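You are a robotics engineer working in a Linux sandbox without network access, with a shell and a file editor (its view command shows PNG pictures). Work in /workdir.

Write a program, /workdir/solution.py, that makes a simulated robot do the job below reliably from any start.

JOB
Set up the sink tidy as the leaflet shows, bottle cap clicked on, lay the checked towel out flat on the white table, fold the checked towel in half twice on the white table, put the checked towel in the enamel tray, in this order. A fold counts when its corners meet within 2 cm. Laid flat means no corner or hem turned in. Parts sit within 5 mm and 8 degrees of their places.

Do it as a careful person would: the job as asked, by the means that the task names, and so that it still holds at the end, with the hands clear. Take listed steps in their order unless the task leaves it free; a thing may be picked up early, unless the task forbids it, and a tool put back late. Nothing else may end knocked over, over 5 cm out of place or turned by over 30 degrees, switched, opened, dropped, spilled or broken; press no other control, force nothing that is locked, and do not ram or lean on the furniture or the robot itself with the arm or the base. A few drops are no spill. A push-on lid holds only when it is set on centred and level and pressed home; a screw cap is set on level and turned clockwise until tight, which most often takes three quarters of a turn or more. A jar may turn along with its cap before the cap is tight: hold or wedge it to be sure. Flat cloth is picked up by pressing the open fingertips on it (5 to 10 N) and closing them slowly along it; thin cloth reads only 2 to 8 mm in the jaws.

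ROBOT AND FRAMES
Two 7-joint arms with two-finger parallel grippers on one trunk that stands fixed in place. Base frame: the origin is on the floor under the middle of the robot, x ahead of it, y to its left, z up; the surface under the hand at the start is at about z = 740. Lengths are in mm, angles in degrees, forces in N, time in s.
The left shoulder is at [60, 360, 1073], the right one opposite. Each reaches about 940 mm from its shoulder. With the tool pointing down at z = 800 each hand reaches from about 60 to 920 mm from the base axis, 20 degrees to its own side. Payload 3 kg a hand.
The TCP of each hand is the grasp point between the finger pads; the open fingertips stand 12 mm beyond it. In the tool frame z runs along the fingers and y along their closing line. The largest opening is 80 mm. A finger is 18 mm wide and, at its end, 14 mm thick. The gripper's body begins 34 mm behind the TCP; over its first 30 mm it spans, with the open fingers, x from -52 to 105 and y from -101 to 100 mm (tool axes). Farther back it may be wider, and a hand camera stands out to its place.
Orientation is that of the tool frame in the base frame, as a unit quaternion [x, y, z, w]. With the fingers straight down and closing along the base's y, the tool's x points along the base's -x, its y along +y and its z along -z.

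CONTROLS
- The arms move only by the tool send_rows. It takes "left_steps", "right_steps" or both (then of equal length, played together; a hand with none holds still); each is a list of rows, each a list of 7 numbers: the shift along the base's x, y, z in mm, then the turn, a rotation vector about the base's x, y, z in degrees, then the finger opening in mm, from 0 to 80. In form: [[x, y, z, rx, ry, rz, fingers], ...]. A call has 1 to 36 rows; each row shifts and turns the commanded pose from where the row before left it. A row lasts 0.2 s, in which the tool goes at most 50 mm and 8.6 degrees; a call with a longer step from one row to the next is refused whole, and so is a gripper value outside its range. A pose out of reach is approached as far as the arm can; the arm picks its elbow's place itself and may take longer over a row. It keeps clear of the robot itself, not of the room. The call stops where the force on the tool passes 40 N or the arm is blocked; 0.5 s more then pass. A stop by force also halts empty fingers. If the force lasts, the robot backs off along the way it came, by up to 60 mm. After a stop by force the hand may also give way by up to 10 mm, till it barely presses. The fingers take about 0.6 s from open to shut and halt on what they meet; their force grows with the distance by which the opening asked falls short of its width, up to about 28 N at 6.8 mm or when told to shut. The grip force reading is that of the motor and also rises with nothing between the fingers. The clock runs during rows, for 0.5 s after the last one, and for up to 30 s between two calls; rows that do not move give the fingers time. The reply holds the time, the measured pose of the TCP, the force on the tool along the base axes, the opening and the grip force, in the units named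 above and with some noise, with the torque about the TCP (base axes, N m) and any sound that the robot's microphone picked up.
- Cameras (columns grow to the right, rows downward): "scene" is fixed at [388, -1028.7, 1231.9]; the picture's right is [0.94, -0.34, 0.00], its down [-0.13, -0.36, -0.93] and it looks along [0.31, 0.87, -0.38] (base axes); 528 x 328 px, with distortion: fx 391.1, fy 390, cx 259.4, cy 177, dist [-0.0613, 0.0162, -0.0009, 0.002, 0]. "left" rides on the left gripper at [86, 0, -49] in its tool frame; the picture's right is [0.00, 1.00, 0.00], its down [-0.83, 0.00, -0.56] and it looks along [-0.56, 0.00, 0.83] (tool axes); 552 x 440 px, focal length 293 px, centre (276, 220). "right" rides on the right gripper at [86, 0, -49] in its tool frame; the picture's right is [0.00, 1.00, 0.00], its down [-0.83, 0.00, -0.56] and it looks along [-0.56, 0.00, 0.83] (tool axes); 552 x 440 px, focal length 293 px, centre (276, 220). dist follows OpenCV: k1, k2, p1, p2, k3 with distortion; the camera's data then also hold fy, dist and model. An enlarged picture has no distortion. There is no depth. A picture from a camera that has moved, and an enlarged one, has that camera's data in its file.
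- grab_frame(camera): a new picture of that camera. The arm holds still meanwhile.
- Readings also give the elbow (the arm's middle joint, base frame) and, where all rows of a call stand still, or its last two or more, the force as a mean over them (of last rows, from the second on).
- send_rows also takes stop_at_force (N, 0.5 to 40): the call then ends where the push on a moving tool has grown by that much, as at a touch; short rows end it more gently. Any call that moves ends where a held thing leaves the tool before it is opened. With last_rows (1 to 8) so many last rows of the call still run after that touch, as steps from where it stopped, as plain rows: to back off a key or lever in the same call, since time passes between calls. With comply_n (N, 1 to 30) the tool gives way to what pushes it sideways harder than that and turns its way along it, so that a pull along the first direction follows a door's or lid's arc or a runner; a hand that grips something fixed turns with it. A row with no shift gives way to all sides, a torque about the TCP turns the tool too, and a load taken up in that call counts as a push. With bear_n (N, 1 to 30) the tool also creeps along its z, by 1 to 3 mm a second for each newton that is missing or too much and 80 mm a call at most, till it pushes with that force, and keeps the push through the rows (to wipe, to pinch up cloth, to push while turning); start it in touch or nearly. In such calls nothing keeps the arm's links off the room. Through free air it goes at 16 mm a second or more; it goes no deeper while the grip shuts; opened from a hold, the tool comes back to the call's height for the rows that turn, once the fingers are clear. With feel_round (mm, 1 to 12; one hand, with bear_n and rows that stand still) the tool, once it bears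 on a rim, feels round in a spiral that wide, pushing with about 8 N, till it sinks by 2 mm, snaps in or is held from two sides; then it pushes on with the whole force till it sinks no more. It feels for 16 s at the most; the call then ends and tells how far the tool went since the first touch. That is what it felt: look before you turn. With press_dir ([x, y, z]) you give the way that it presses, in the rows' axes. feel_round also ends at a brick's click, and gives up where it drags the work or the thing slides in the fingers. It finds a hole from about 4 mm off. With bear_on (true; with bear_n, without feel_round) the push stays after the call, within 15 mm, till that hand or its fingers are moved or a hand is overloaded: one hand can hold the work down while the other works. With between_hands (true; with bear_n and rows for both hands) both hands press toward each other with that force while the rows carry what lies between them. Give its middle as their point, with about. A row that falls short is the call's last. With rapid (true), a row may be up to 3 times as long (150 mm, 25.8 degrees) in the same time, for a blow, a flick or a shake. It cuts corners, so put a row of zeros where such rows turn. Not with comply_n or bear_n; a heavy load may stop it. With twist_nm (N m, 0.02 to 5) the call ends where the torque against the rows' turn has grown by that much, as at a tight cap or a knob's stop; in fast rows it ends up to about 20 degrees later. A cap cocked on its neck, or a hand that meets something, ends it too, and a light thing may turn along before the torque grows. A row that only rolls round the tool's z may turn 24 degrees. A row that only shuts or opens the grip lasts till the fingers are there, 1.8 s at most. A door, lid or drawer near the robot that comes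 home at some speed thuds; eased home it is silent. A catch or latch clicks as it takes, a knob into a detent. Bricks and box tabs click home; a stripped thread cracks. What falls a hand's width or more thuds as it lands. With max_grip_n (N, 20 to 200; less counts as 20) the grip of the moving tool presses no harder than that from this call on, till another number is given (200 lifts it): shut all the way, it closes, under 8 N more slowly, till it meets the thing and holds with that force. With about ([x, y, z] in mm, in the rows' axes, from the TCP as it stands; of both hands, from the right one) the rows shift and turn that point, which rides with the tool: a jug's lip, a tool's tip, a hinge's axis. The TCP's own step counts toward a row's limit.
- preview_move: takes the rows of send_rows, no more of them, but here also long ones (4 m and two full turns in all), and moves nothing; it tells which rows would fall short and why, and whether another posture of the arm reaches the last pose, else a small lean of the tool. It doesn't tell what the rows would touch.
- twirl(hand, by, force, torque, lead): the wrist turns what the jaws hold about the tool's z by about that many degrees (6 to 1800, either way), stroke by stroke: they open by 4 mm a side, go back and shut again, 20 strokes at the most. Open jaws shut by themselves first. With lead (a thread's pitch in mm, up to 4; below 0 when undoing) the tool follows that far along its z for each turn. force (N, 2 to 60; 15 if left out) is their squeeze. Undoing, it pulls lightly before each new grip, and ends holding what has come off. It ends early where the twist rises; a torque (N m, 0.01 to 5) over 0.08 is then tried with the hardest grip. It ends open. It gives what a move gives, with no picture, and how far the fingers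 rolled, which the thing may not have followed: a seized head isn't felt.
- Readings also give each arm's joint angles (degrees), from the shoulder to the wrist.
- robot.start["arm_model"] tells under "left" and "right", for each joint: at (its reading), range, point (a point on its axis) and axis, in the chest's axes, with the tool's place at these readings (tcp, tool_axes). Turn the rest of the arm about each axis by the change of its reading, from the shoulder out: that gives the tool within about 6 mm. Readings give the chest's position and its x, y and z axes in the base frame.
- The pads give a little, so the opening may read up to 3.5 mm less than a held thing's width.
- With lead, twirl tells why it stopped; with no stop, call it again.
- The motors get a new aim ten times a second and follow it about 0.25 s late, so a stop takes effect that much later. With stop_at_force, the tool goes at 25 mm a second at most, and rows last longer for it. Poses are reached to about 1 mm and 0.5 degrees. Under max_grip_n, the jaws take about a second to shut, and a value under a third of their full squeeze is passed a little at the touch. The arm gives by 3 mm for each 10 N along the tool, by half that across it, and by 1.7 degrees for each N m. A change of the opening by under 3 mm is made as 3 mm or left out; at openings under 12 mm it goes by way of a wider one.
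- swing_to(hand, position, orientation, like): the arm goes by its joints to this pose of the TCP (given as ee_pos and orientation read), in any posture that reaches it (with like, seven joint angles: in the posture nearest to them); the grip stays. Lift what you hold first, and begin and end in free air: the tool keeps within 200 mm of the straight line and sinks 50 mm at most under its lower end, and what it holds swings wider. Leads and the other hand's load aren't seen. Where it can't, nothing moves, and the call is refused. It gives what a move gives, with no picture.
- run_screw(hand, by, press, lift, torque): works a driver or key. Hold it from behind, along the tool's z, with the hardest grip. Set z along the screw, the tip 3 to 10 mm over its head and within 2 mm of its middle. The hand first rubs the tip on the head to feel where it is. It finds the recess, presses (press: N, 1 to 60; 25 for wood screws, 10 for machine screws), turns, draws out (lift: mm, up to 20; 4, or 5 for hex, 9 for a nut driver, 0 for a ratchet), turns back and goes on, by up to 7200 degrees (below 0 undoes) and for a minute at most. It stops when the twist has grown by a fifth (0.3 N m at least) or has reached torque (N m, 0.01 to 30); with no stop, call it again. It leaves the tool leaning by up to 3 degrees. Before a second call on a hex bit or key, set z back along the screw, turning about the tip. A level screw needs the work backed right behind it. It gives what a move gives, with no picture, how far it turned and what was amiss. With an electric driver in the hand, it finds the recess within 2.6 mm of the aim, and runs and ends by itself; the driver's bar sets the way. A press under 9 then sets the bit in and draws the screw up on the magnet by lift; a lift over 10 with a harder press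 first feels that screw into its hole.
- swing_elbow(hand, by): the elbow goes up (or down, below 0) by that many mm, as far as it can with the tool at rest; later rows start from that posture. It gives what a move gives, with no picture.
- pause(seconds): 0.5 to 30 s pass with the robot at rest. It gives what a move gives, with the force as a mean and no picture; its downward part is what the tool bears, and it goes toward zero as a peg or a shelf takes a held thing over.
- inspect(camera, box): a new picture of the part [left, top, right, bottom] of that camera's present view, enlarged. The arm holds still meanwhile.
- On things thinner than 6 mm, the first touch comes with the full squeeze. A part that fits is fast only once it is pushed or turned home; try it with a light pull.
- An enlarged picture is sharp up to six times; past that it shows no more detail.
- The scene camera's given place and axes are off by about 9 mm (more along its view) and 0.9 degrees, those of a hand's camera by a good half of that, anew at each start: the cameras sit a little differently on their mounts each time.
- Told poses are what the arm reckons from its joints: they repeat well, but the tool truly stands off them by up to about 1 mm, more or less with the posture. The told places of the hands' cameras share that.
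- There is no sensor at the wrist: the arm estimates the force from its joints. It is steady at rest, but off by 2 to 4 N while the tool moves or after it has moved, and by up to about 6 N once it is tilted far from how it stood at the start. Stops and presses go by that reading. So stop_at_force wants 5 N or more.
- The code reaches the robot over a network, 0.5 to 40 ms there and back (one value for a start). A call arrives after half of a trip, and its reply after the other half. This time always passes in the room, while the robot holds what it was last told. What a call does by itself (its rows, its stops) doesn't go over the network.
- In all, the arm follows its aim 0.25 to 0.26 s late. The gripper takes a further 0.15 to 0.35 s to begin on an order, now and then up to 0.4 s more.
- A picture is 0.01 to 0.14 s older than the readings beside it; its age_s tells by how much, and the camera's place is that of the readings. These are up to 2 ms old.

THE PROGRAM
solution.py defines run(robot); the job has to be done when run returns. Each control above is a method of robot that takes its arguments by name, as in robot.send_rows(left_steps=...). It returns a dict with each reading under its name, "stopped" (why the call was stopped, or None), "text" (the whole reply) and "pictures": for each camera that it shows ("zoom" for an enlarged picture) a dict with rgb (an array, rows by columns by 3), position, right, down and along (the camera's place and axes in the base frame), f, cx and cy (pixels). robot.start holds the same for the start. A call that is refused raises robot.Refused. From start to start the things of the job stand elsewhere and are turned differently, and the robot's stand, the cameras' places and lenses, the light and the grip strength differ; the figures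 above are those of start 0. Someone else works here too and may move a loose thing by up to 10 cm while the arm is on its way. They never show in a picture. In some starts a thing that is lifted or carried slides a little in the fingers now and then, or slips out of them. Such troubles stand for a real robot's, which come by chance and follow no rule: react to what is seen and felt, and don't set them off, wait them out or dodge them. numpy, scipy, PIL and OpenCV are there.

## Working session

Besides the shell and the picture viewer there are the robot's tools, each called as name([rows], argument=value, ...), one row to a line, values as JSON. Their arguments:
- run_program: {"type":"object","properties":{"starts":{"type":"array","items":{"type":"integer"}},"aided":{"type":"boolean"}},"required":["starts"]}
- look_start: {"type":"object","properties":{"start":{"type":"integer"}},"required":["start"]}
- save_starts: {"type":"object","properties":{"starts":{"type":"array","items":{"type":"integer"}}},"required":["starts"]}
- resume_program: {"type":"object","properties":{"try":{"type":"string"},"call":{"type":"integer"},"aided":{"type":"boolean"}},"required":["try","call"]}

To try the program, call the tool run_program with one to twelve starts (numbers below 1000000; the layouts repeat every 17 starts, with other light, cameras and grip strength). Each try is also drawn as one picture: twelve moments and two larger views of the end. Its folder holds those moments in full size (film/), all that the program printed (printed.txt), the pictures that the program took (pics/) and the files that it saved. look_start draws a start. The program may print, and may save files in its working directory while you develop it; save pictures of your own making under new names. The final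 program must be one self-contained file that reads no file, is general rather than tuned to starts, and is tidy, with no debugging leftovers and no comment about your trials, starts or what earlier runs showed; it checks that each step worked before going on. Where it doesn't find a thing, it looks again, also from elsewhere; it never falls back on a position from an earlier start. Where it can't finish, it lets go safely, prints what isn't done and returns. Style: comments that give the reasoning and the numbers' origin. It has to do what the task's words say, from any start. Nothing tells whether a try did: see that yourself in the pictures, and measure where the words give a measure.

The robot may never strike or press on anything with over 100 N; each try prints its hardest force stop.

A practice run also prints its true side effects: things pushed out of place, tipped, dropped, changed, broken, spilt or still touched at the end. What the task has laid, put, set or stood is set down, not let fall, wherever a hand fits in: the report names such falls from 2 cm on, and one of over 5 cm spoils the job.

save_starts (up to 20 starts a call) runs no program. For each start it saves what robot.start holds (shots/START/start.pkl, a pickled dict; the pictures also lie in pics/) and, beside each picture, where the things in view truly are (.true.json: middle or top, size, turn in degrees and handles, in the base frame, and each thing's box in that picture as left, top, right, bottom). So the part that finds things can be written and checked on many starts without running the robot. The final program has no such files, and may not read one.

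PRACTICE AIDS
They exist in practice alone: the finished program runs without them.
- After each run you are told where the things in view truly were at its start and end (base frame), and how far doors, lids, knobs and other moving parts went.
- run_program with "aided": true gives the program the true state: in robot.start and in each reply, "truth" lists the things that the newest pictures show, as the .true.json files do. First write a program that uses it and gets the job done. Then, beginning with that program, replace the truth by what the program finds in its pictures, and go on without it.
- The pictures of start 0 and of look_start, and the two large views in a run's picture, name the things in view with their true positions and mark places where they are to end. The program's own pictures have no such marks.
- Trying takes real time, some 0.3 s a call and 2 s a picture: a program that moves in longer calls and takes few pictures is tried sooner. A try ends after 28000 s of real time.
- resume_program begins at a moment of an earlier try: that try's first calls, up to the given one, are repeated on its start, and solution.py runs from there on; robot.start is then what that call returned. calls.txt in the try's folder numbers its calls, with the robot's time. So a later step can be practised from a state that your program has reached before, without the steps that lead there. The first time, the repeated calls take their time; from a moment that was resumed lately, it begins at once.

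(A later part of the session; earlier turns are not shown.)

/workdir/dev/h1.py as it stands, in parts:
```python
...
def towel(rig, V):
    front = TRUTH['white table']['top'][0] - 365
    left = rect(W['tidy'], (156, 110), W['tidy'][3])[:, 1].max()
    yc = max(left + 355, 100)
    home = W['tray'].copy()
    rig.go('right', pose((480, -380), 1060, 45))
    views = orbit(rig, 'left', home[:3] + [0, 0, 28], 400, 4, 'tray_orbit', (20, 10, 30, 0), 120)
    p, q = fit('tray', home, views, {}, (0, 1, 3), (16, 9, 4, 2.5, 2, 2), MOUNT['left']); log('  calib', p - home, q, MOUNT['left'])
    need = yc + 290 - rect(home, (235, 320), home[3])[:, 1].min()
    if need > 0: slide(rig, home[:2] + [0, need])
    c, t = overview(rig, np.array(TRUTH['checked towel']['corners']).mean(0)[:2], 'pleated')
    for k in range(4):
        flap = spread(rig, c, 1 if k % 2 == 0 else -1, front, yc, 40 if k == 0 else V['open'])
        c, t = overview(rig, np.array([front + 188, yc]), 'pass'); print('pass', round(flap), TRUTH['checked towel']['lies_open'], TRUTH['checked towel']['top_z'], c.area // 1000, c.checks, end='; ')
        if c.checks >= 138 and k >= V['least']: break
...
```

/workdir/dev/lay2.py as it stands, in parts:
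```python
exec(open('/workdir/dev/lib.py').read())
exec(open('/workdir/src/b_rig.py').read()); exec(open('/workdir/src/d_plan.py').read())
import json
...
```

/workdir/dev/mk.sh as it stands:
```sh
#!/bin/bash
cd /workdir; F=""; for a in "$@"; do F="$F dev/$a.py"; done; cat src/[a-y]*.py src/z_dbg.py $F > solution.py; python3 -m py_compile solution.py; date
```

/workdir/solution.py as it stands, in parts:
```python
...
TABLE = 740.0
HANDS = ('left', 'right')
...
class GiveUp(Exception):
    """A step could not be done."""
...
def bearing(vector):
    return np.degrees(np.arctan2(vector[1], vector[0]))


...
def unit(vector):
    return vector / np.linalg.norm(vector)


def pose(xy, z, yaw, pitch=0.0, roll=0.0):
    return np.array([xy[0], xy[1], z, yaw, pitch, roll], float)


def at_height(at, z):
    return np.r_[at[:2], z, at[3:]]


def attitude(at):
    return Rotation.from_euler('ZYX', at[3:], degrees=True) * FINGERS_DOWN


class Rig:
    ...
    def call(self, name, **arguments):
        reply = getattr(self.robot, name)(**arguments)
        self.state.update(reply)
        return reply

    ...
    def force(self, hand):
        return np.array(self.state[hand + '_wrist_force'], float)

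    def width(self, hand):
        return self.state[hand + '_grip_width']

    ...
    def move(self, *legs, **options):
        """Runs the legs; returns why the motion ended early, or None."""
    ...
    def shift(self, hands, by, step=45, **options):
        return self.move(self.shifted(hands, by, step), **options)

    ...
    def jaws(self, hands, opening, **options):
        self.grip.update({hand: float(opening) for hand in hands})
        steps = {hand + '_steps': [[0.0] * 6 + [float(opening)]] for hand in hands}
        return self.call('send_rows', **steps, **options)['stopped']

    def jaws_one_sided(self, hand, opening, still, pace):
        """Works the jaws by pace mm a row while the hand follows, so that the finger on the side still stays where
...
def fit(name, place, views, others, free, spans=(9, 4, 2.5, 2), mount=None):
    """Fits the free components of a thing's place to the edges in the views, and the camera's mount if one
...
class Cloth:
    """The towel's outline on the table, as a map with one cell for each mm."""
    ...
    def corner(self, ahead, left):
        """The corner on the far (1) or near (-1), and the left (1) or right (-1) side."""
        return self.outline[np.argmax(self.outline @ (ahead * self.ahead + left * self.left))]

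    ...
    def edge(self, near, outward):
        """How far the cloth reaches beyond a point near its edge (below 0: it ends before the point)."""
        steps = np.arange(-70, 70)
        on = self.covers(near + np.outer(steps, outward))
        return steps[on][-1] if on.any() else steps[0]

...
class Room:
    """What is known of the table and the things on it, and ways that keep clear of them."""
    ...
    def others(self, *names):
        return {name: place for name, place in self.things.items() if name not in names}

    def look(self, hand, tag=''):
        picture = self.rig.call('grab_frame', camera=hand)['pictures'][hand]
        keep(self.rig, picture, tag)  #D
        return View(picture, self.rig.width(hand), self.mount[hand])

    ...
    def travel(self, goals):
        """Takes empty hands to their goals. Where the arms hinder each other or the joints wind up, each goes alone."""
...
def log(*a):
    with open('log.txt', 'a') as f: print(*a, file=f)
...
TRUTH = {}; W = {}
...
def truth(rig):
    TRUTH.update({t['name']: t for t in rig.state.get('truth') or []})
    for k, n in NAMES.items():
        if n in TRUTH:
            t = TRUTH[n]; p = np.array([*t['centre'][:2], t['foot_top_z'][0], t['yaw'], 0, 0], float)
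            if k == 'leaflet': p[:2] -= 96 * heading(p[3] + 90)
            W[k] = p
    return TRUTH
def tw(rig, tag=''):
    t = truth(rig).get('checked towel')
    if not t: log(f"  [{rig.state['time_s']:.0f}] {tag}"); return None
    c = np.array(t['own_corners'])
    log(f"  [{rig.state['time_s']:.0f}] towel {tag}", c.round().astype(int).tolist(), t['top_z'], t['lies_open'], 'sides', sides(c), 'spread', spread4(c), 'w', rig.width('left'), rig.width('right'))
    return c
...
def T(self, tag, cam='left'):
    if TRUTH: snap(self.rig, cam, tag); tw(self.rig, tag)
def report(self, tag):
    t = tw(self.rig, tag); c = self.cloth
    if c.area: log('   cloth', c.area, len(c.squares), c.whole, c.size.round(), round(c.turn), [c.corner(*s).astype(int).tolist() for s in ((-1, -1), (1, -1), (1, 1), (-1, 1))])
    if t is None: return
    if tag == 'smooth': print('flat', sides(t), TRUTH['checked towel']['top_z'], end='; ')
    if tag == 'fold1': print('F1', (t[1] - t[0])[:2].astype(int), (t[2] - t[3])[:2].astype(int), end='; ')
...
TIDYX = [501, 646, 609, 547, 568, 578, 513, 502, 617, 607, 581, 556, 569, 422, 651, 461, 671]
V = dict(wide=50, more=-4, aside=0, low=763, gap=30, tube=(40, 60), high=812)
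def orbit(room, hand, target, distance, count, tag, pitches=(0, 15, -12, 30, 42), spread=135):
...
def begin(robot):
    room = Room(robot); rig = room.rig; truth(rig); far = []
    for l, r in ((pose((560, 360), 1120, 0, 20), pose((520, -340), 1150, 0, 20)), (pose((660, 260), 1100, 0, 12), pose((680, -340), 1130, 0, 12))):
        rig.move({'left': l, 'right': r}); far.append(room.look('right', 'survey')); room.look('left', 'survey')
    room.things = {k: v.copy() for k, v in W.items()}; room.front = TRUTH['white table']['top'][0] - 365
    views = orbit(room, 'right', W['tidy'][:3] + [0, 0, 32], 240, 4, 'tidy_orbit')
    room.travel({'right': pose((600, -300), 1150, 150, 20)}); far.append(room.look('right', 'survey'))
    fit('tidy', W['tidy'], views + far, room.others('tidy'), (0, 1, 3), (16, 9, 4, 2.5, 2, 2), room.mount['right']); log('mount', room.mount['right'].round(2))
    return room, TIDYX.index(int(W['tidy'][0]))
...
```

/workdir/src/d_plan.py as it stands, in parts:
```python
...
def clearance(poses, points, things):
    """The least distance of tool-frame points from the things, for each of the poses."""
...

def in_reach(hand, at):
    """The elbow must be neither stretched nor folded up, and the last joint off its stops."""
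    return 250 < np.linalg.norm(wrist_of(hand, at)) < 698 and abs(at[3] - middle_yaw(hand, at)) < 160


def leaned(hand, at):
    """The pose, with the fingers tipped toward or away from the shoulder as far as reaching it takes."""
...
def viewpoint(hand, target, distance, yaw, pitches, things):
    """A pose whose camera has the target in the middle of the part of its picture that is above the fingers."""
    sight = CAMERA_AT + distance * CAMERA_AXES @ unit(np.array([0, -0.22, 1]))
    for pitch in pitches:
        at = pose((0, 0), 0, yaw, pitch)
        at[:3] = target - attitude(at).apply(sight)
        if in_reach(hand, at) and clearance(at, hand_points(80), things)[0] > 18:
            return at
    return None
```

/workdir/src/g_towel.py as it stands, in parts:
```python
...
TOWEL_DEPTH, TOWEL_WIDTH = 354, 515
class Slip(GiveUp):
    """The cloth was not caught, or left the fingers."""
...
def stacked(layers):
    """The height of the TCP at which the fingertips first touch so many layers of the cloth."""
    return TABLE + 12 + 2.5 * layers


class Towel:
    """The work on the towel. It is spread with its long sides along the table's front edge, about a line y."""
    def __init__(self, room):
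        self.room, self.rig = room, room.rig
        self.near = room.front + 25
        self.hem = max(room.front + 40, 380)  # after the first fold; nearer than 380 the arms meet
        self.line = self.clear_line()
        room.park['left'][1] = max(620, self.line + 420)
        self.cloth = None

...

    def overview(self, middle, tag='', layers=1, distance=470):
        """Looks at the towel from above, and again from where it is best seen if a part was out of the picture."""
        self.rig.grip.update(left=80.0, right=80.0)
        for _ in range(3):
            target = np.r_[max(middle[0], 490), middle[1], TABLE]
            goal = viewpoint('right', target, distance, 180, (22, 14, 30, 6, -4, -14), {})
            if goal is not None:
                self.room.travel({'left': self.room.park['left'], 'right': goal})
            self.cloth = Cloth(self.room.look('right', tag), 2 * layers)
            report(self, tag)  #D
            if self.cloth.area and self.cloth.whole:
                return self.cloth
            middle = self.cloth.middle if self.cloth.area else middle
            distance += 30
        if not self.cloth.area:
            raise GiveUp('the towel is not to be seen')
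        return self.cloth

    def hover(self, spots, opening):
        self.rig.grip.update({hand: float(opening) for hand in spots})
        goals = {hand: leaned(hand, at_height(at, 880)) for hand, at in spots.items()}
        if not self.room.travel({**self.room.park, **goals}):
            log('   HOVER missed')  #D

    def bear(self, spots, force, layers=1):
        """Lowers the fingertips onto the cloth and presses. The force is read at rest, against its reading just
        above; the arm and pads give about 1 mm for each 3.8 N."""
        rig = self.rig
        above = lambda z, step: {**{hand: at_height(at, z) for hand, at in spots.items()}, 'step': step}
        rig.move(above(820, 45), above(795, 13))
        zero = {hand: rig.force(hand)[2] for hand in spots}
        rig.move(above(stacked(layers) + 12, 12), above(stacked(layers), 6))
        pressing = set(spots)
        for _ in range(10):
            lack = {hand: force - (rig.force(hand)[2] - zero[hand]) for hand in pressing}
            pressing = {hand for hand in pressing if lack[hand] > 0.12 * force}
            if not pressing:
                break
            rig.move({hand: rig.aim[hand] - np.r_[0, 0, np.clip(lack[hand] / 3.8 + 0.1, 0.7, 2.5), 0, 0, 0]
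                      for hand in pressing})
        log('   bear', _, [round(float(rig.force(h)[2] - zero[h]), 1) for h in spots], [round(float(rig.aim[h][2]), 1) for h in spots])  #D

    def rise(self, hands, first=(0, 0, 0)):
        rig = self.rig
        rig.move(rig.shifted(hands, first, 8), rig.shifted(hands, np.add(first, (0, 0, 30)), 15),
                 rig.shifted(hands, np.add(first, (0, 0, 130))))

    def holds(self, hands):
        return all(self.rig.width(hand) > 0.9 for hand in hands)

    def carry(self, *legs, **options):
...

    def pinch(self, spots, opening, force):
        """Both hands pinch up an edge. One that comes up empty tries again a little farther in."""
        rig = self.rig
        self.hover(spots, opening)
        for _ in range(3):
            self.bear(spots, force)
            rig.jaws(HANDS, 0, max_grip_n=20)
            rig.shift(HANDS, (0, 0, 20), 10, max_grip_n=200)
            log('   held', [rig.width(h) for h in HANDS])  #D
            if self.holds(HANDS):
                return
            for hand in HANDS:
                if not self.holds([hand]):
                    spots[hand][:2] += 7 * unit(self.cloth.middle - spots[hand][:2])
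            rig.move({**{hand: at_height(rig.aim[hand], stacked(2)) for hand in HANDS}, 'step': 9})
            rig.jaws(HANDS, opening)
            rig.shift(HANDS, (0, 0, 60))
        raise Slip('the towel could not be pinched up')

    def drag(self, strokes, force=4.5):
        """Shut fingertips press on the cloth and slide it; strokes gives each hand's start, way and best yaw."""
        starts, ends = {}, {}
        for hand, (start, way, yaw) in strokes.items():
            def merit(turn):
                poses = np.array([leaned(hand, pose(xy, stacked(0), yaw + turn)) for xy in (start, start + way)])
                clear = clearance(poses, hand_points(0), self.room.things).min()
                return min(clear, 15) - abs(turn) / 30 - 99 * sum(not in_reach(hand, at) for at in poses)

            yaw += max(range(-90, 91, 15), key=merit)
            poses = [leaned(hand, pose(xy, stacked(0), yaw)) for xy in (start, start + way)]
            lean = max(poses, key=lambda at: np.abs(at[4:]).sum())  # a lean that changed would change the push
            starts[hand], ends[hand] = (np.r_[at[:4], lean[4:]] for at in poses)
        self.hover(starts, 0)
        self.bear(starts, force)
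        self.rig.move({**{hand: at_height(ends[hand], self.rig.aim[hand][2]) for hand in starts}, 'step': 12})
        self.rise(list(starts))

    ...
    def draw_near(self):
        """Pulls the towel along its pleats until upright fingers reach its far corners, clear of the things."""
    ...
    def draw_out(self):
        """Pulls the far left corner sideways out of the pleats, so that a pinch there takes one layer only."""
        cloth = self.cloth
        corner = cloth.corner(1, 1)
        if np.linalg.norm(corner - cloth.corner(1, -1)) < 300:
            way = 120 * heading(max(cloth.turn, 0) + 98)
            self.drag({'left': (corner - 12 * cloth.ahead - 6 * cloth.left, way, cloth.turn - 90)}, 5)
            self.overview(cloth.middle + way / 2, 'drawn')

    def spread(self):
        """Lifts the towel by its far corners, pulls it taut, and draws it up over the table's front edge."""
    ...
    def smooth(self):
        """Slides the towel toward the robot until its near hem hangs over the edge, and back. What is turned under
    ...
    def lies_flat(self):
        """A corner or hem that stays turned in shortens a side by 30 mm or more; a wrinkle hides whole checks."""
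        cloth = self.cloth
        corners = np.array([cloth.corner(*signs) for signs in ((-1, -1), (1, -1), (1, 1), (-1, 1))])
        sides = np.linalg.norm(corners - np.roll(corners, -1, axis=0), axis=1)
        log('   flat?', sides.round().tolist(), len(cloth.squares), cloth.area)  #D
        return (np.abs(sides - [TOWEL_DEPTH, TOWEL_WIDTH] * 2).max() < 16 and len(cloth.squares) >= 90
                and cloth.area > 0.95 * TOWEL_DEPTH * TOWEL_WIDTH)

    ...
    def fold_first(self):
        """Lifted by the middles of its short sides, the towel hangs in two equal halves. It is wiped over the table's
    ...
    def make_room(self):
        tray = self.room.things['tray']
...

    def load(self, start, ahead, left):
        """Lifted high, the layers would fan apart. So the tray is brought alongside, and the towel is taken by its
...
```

View /workdir/tmp/a.png

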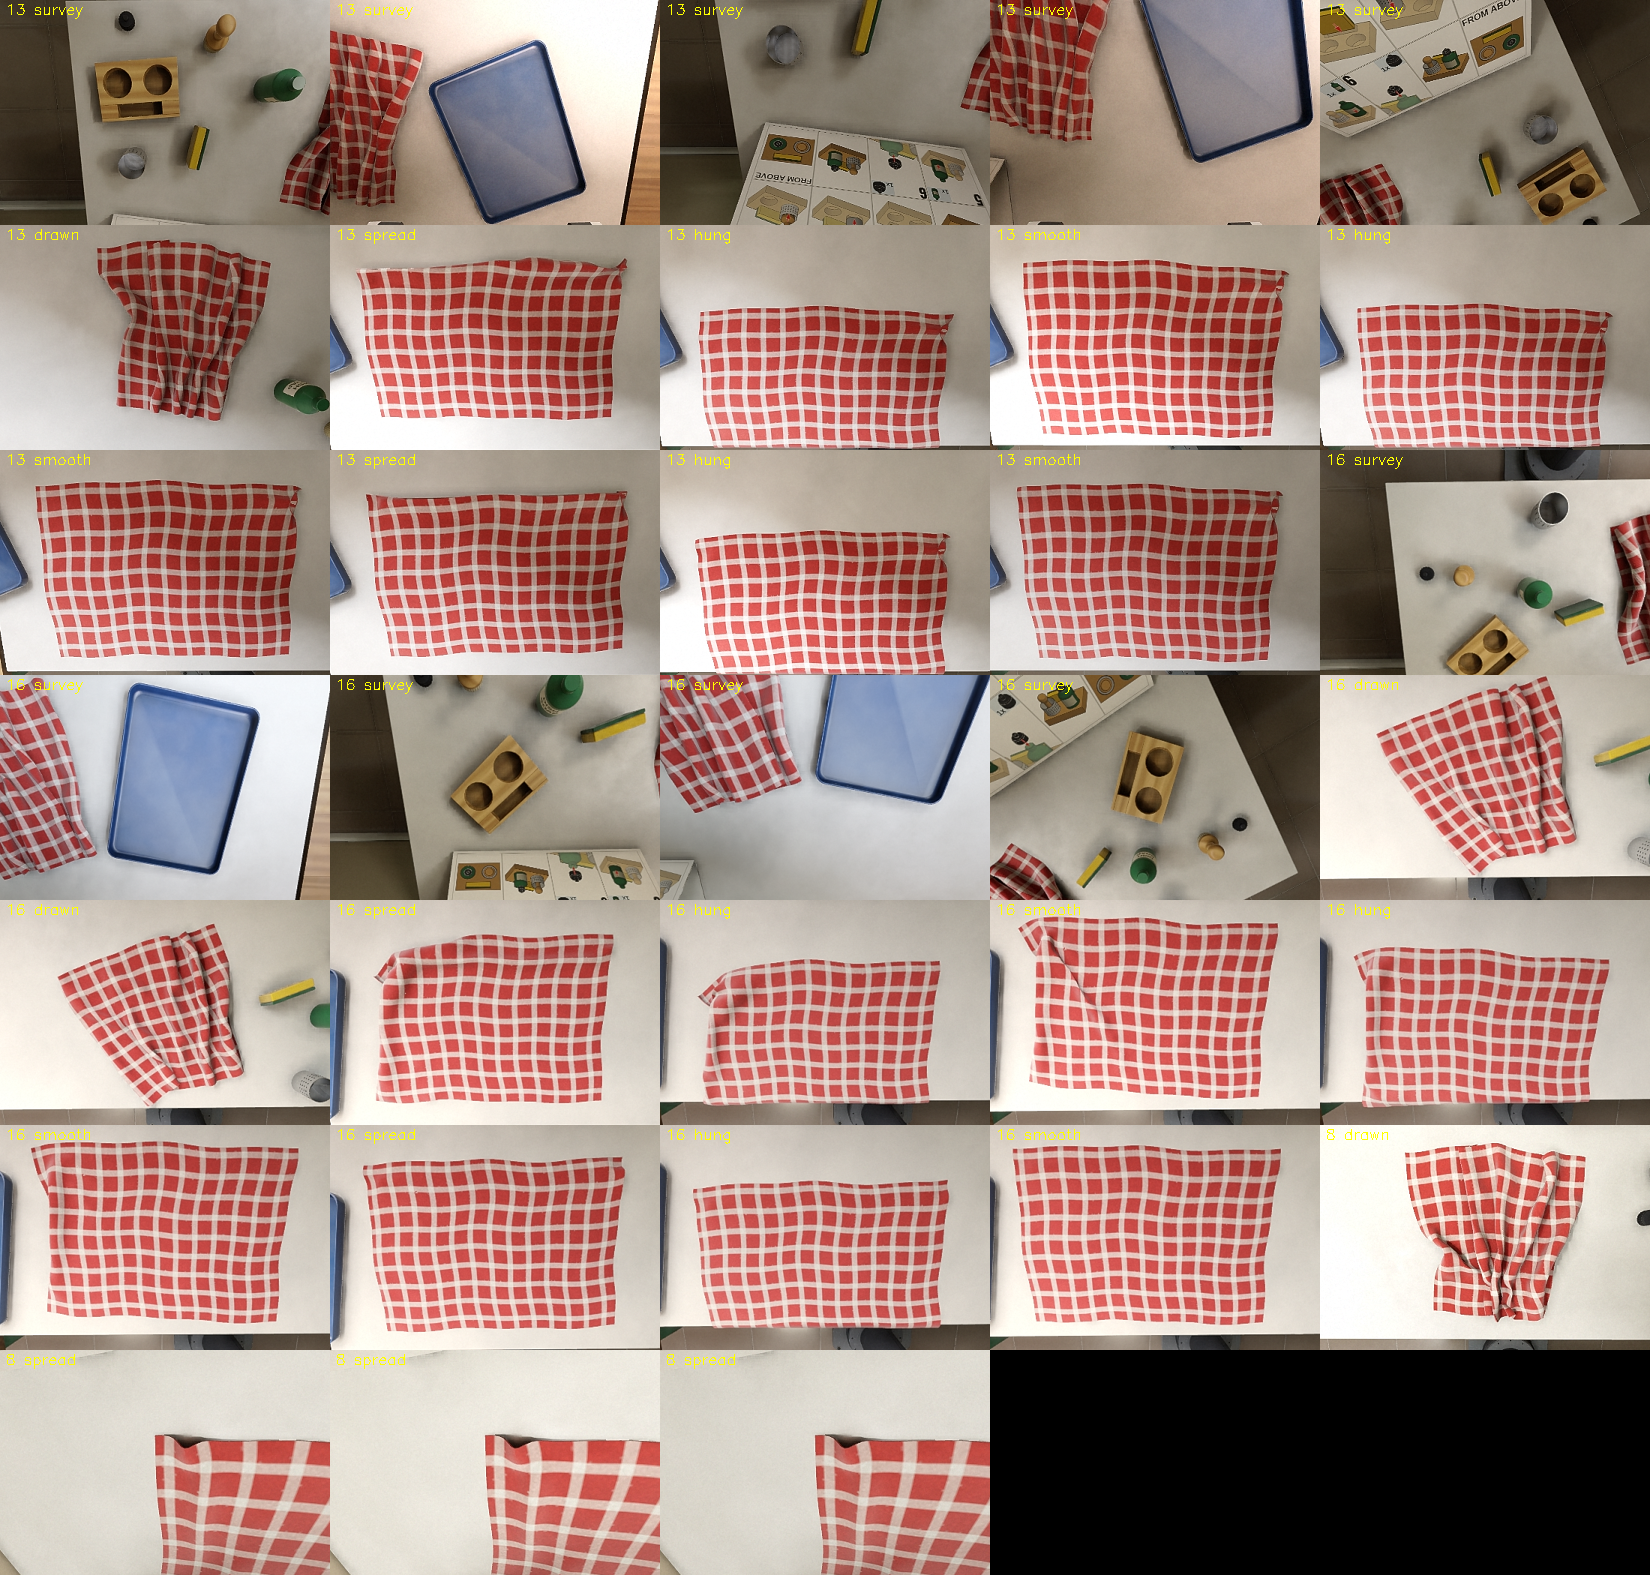

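```bash
cd /workdir; python3 - <<'EOF'
p='src/g_towel.py'; s=open(p).read()
def rep(a,b,new):
    global s
    i=s.index(a); j=s.index(b,i); s=s[:i]+new+s[j:]
s=s.replace("return TABLE + 12 + 2.5 * layers","return TABLE + 12 + 1.7 * layers")
rep("    def overview(","    def hover(",'''    def overview(self, middle, tag='', layers=1, distance=470):
        """Looks at the towel from above, and again from where it is best seen if a part was out of the picture."""
        self.rig.grip.update(left=80.0, right=80.0)
        for _ in range(3):
            goals = (viewpoint('left', np.r_[np.clip(middle[0], 490, 700) - nearer, middle[1], TABLE], distance, -180,
                               (22, 14, 30, 6), {}) for nearer in range(0, 300, 30))
            self.room.travel({'right': self.room.park['right'], 'left': next(at for at in goals if at is not None)})
            self.cloth = Cloth(self.room.look('left', tag), 2 * layers)
            report(self, tag)  #D
            if self.cloth.area and self.cloth.whole:
                return self.cloth
            middle = self.cloth.middle if self.cloth.area else middle
            distance += 30
        if not self.cloth.area:
            raise GiveUp('the towel is not to be seen')
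        return self.cloth

''')
rep("    def bear(","    def rise(",'''    def bear(self, spots, force, layers=1):
        """Lowers the fingertips onto the cloth and presses. The arm gives 1 mm for each 3.3 N and stands within 1 mm
        of where it is told, so the force reading, which is no better, only decides on the last 2 mm."""
        rig = self.rig
        above = lambda z, step: {**{hand: at_height(at, z) for hand, at in spots.items()}, 'step': step}
        rig.move(above(815, 45), above(785, 15), above(stacked(layers) + 12, 8))
        zero = {hand: rig.force(hand)[2] for hand in spots}
        first = stacked(layers) - force / 3.3 + 0.6
        if rig.move(above(stacked(layers) + 2, 5), above(first, 2)):
            rig.move(above(first + 1, 2))
        felt = [[round(float(rig.force(h)[2] - zero[h]), 1) for h in spots]]  #D
        for _ in range(2):
            weak = [hand for hand in spots if rig.force(hand)[2] - zero[hand] < 0.75 * force]
            if weak:
                rig.shift(weak, (0, 0, -1.1))
                felt.append([round(float(rig.force(h)[2] - zero[h]), 1) for h in spots])  #D
        log('   bear', force, felt, [round(float(rig.aim[h][2]), 1) for h in spots])  #D

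''')
rep("    def pinch(","    def drag(",'''    def pinch(self, spots, opening, force):
        """Both hands pinch up an edge. One that comes up empty tries again a little farther in."""
        rig = self.rig
        self.hover(spots, opening)
        for attempt in range(3):
            self.bear(spots, force + 2 * attempt)
            rig.jaws(list(spots), 0, max_grip_n=20)
            rig.shift(list(spots), (0, 0, 20), 10, max_grip_n=200)
            log('   held', [rig.width(h) for h in HANDS])  #D
            spots = {hand: at + np.r_[5 * unit(self.cloth.middle - at[:2]), 0, 0, 0, 0]
                     for hand, at in spots.items() if not self.holds([hand])}
            if not spots:
                return
            rig.jaws(list(spots), opening)
        raise Slip('the towel could not be pinched up')

''')
s=s.replace("way = 120 * heading","way = 95 * heading")
s=s.replace("""        room.park['left'][1] = max(620, self.line + 420)\n""","")
s=s.replace("np.linalg.norm(corner - cloth.corner(1, -1)) < 300","np.linalg.norm(corner - cloth.corner(1, -1)) < 280")
s=s.replace("max() < 16 and len(cloth.squares) >= 90","max() < 13 and len(cloth.squares) >= 90").replace("sides - [TOWEL_DEPTH, TOWEL_WIDTH] * 2","sides + 4 - [TOWEL_DEPTH, TOWEL_WIDTH] * 2")
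open(p,'w').write(s)
p='src/d_plan.py'; s=open(p).read()
s=s.replace('''def in_reach(hand, at):''','''def in_reach(hand, at, spare=0):''').replace("< 698","< 698 - spare").replace("if in_reach(hand, at) and clearance(at","if in_reach(hand, at, 20) and clearance(at")
open(p,'w').write(s)
EOF
cat > dev/u2.py <<'EOF'
TYPES = dict(A=(80, 92, 12, 0), B=(80, 72, 10, 1.5), C=(66, 78, 12, 0), D=(80, 92, 6, 0), E=(80, 92, 14, None), F=(58, 50, 10, 2))
def tstrip(self):
    t = np.array(TRUTH['checked towel']['own_corners'])[:, :2]
    r, l = (t[0] + t[1]) / 2, (t[2] + t[3]) / 2; v = unit(l - r); u = np.array([v[1], -v[0]])
    return r + 84 * u, u, v, (l - r) @ v
def grab(self, kind, strip, lane):
    rig = self.rig; start, ahead, left, length = strip; opening, flap, force, roll = TYPES[kind]
    at = lambda s, z, step, aside=0, r=0: {'left': leaned('left', pose(start + s * left + (aside + lane - 84) * ahead, z, bearing(ahead), 0, r)), 'step': step}
    spot = {'left': at(length - flap + opening / 2, 752, 0, 0, -(roll or 0))['left']}
    self.hover(spot, opening); self.bear(spot, force, 1 if roll else 2)
    if roll is None: rig.jaws(['left'], 0, max_grip_n=20)
    else: rig.jaws_one_sided('left', 0, -left, 6)
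    return at, flap
def C23(): return np.array(TRUTH['checked towel']['own_corners'])[2:]
def trial(self, kind, lane):
    rig = self.rig; strip = tstrip(self); start, ahead, left, length = strip; before = C23()
    at, flap = grab(self, kind, strip, lane); w = [rig.width('left')]
    rig.move(at(length - flap - 4, 785, 12), max_grip_n=200); w.append(rig.width('left'))
    R = (length - 2 * flap) / 2; arc = [at(length - flap - R * (1 - np.cos(k)), 755 + 0.92 * R * np.sin(k), 24) for k in np.linspace(0.3, 1.5, 10)]
    rig.move(*arc); rig.call('pause', seconds=1.0); T(self, 'top' + kind); w.append(rig.width('left')); top = C23()
    rig.move(*arc[::-1], at(length - flap + 8, 770, 10), at(length - flap + 10, 753.5, 5))
    rig.jaws_one_sided('left', 80, -left, 10); rig.shift(['left'], (*(15 * left), 0), 8); self.rise(['left']); T(self, 'back' + kind)
    print(f'\n{kind}{lane}', w, 'top', (top[0] - top[1]).astype(int), int(top[1, 2]), 'back', (C23() - before).astype(int).tolist(), end=' ')
def fold2(self, kind, lane, method):
    rig = self.rig; strip = self.strip(); start, ahead, left, length = strip; ts = tstrip(self)
    log('   strip', start, round(bearing(ahead), 1), length, 'true', ts); start, ahead, left, length = strip = ts
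    at, flap = grab(self, kind, strip, lane); w = [rig.width('left')]
    radius = (length - 2 * flap + V['more']) / 2
    self.carry(*[at(length - flap - radius * (1 - np.cos(k)), 752 + 19 * k / np.pi + 0.92 * radius * np.sin(k), 24, V['aside'] * k / np.pi) for k in np.linspace(0, np.pi, 25)[1:]])
    T(self, 'placed'); w.append(rig.width('left'))
    rig.jaws_one_sided('left', 40, left, 10); rig.shift(['left'], (0, 0, 100), 30); T(self, 'opened')
    print(f'\nFOLD {kind}{lane} {method}', w, end=' ')
    if method == 1:
        pin = {'left': pose(start + 242 * left, stacked(0), bearing(left) - 180, -15)}
        over = lambda s, z, step, a=0: {'right': pose(start + s * left + a * ahead, z, bearing(left), -15 * np.clip(s / 100, 0, 1)), 'step': step}
        self.hover({**pin, 'right': over(20, 0, 0)['right']}, 70); self.bear(pin, 6, 4)
        for a, b in ((0, 0), (0, 0), (-15, -40)):
            rig.move(over(104, 795, 30, a), over(104, V['low'], 12, a), over(0, V['low'], 10, b), over(-5, 800, 15, b))
            T(self, 'stroked', 'right')
        self.rise(HANDS)
    else:
        for s, a in ((150, 0), (105, -45), (100, 45)):
            spot = {'left': pose(start + s * left + a * ahead, 752, bearing(ahead), 0, -1.5)}
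            if a: rig.grip['left'] = 0.0; rig.move({'left': at_height(spot['left'], 815)})
            else: self.hover(spot, 0)
            self.bear(spot, 6, 4); rig.jaws_one_sided('left', 80, left, 10); rig.shift(['left'], (0, 0, 50), 20); T(self, 'stroked')
        rig.shift(['left'], (0, 0, 80))
    self.overview(start + 128 * left, 'fold2', 4, 360)
    return start, ahead, left
def begin(robot):
    room = Room(robot); rig = room.rig; truth(rig); far = []
    for l, r in ((pose((560, 360), 1150, 0, 20), pose((520, -340), 1150, 0, 20)), (pose((660, 300), 1130, 0, 12), pose((680, -340), 1130, 0, 12))):
        rig.move({'left': l, 'right': r}); room.look('right', 'survey'); far.append(room.look('left', 'survey'))
    room.things = {k: v.copy() for k, v in W.items()}; room.front = TRUTH['white table']['top'][0] - 365
    rig.move({'right': room.park['right']})
    views = orbit(room, 'left', W['tray'][:3] + [0, 0, 26], 330, 3, 'tray_orbit', spread=120)
    fit('tray', W['tray'], views + far, room.others('tray'), (0, 1, 3), (16, 9, 4, 2.5, 2, 2), room.mount['left']); log('mount', room.mount['left'].round(2))
    return room, TIDYX.index(int(W['tidy'][0]))
def run(robot):
    room, s = begin(robot); k = ORDER.index(s)
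    V.update(low=(762, 760)[k // 2 % 2], high=(812, 800)[k // 3 % 2], gap=55, aside=-6); log(V)
    try:
        towel = Towel(room); home = room.things['tray'].copy(); log('line', towel.line, 'front', room.front)
        towel.make_room()
        towel.overview(np.array(TRUTH['checked towel']['corners']).mean(0)[:2], 'pleated')
        towel.draw_near(); towel.draw_out(); towel.spread(); towel.smooth(); print(towel.lies_flat(), end=' ')
        towel.fold_first()
        for j in range(2): trial(towel, 'ABCDEF'[(k + 3 * j + k // 6) % 6], (105, 45)[j])
        towel.overview((towel.hem + 90, towel.line), 'strip', 2)
        strip = fold2(towel, 'AAB'[k % 3], (84, 70)[k // 6], 1 + k % 2)
        towel.load(*strip)
    except GiveUp as e: print('GAVE UP', e)
ORDER = [0, 1, 4, 5, 7, 8, 9, 10, 11, 13, 14, 16]
EOF
dev/mk.sh u1 u2; python3 - <<'EOF'
exec(open('/workdir/solution.py').read())
a=attitude(pose((0,0),0,0,0,-1.5)); print(a.apply([[0,40,12],[0,-40,12]]))
EOF
```

```text
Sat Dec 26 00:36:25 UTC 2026
[[  0.          39.67216962 -13.04296583]
 [  0.         -40.30041638 -10.94880997]]
```

```bash
cd /workdir && ls src dev && wc -l src/*.py dev/u1.py dev/u2.py && cat dev/u2.py
```

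```text
dev:
base.py
clear.py
crop.py
e1.py
e2.py
e3.py
e4.py
e5.py
e6.py
e7.py
e8.py
e9.py
f1.py
f2.py
f3.py
f4.py
g1.py
h0.py
h1.py
h2.py
h3.py
k0.py
k1.py
k2.py
k3.py
k4.py
last.sh
lay2.py
layouts.py
lib.py
m0.py
m1.py
mk.sh
mont.py
n1.py
n2.py
o1.py
o2.py
o2r.py
o3.py
o3r.py
p1.py
p2.py
pk.py
pm.py
q1.py
r.py
res.sh
sim0.py
t1.py
u1.py
u2.py

src:
a_head.py
b_rig.py
c1_shapes.py
c2_view.py
c4_cloth.py
d_plan.py
e_room.py
g_towel.py
z_dbg.py
   48 src/a_head.py
  137 src/b_rig.py
  122 src/c1_shapes.py
  126 src/c2_view.py
   76 src/c4_cloth.py
   45 src/d_plan.py
   43 src/e_room.py
  330 src/g_towel.py
   42 src/z_dbg.py
   35 dev/u1.py
   73 dev/u2.py
 1077 total
TYPES = dict(A=(80, 92, 12, 0), B=(80, 72, 10, 1.5), C=(66, 78, 12, 0), D=(80, 92, 6, 0), E=(80, 92, 14, None), F=(58, 50, 10, 2))
def tstrip(self):
    t = np.array(TRUTH['checked towel']['own_corners'])[:, :2]
    r, l = (t[0] + t[1]) / 2, (t[2] + t[3]) / 2; v = unit(l - r); u = np.array([v[1], -v[0]])
    return r + 84 * u, u, v, (l - r) @ v
def grab(self, kind, strip, lane):
    rig = self.rig; start, ahead, left, length = strip; opening, flap, force, roll = TYPES[kind]
    at = lambda s, z, step, aside=0, r=0: {'left': leaned('left', pose(start + s * left + (aside + lane - 84) * ahead, z, bearing(ahead), 0, r)), 'step': step}
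    spot = {'left': at(length - flap + opening / 2, 752, 0, 0, -(roll or 0))['left']}
    self.hover(spot, opening); self.bear(spot, force, 1 if roll else 2)
    if roll is None: rig.jaws(['left'], 0, max_grip_n=20)
    else: rig.jaws_one_sided('left', 0, -left, 6)
    return at, flap
def C23(): return np.array(TRUTH['checked towel']['own_corners'])[2:]
def trial(self, kind, lane):
    rig = self.rig; strip = tstrip(self); start, ahead, left, length = strip; before = C23()
    at, flap = grab(self, kind, strip, lane); w = [rig.width('left')]
    rig.move(at(length - flap - 4, 785, 12), max_grip_n=200); w.append(rig.width('left'))
    R = (length - 2 * flap) / 2; arc = [at(length - flap - R * (1 - np.cos(k)), 755 + 0.92 * R * np.sin(k), 24) for k in np.linspace(0.3, 1.5, 10)]
    rig.move(*arc); rig.call('pause', seconds=1.0); T(self, 'top' + kind); w.append(rig.width('left')); top = C23()
    rig.move(*arc[::-1], at(length - flap + 8, 770, 10), at(length - flap + 10, 753.5, 5))
    rig.jaws_one_sided('left', 80, -left, 10); rig.shift(['left'], (*(15 * left), 0), 8); self.rise(['left']); T(self, 'back' + kind)
    print(f'\n{kind}{lane}', w, 'top', (top[0] - top[1]).astype(int), int(top[1, 2]), 'back', (C23() - before).astype(int).tolist(), end=' ')
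def fold2(self, kind, lane, method):
    rig = self.rig; strip = self.strip(); start, ahead, left, length = strip; ts = tstrip(self)
    log('   strip', start, round(bearing(ahead), 1), length, 'true', ts); start, ahead, left, length = strip = ts
    at, flap = grab(self, kind, strip, lane); w = [rig.width('left')]
    radius = (length - 2 * flap + V['more']) / 2
    self.carry(*[at(length - flap - radius * (1 - np.cos(k)), 752 + 19 * k / np.pi + 0.92 * radius * np.sin(k), 24, V['aside'] * k / np.pi) for k in np.linspace(0, np.pi, 25)[1:]])
    T(self, 'placed'); w.append(rig.width('left'))
    rig.jaws_one_sided('left', 40, left, 10); rig.shift(['left'], (0, 0, 100), 30); T(self, 'opened')
    print(f'\nFOLD {kind}{lane} {method}', w, end=' ')
    if method == 1:
        pin = {'left': pose(start + 242 * left, stacked(0), bearing(left) - 180, -15)}
        over = lambda s, z, step, a=0: {'right': pose(start + s * left + a * ahead, z, bearing(left), -15 * np.clip(s / 100, 0, 1)), 'step': step}
        self.hover({**pin, 'right': over(20, 0, 0)['right']}, 70); self.bear(pin, 6, 4)
        for a, b in ((0, 0), (0, 0), (-15, -40)):
            rig.move(over(104, 795, 30, a), over(104, V['low'], 12, a), over(0, V['low'], 10, b), over(-5, 800, 15, b))
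            T(self, 'stroked', 'right')
        self.rise(HANDS)
    else:
        for s, a in ((150, 0), (105, -45), (100, 45)):
            spot = {'left': pose(start + s * left + a * ahead, 752, bearing(ahead), 0, -1.5)}
            if a: rig.grip['left'] = 0.0; rig.move({'left': at_height(spot['left'], 815)})
            else: self.hover(spot, 0)
            self.bear(spot, 6, 4); rig.jaws_one_sided('left', 80, left, 10); rig.shift(['left'], (0, 0, 50), 20); T(self, 'stroked')
        rig.shift(['left'], (0, 0, 80))
    self.overview(start + 128 * left, 'fold2', 4, 360)
    return start, ahead, left
def begin(robot):
    room = Room(robot); rig = room.rig; truth(rig); far = []
    for l, r in ((pose((560, 360), 1150, 0, 20), pose((520, -340), 1150, 0, 20)), (pose((660, 300), 1130, 0, 12), pose((680, -340), 1130, 0, 12))):
        rig.move({'left': l, 'right': r}); room.look('right', 'survey'); far.append(room.look('left', 'survey'))
    room.things = {k: v.copy() for k, v in W.items()}; room.front = TRUTH['white table']['top'][0] - 365
    rig.move({'right': room.park['right']})
    views = orbit(room, 'left', W['tray'][:3] + [0, 0, 26], 330, 3, 'tray_orbit', spread=120)
    fit('tray', W['tray'], views + far, room.others('tray'), (0, 1, 3), (16, 9, 4, 2.5, 2, 2), room.mount['left']); log('mount', room.mount['left'].round(2))
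    return room, TIDYX.index(int(W['tidy'][0]))
def run(robot):
    room, s = begin(robot); k = ORDER.index(s)
    V.update(low=(762, 760)[k // 2 % 2], high=(812, 800)[k // 3 % 2], gap=55, aside=-6); log(V)
    try:
        towel = Towel(room); home = room.things['tray'].copy(); log('line', towel.line, 'front', room.front)
        towel.make_room()
        towel.overview(np.array(TRUTH['checked towel']['corners']).mean(0)[:2], 'pleated')
        towel.draw_near(); towel.draw_out(); towel.spread(); towel.smooth(); print(towel.lies_flat(), end=' ')
        towel.fold_first()
        for j in range(2): trial(towel, 'ABCDEF'[(k + 3 * j + k // 6) % 6], (105, 45)[j])
        towel.overview((towel.hem + 90, towel.line), 'strip', 2)
        strip = fold2(towel, 'AAB'[k % 3], (84, 70)[k // 6], 1 + k % 2)
        towel.load(*strip)
    except GiveUp as e: print('GAVE UP', e)
ORDER = [0, 1, 4, 5, 7, 8, 9, 10, 11, 13, 14, 16]
```

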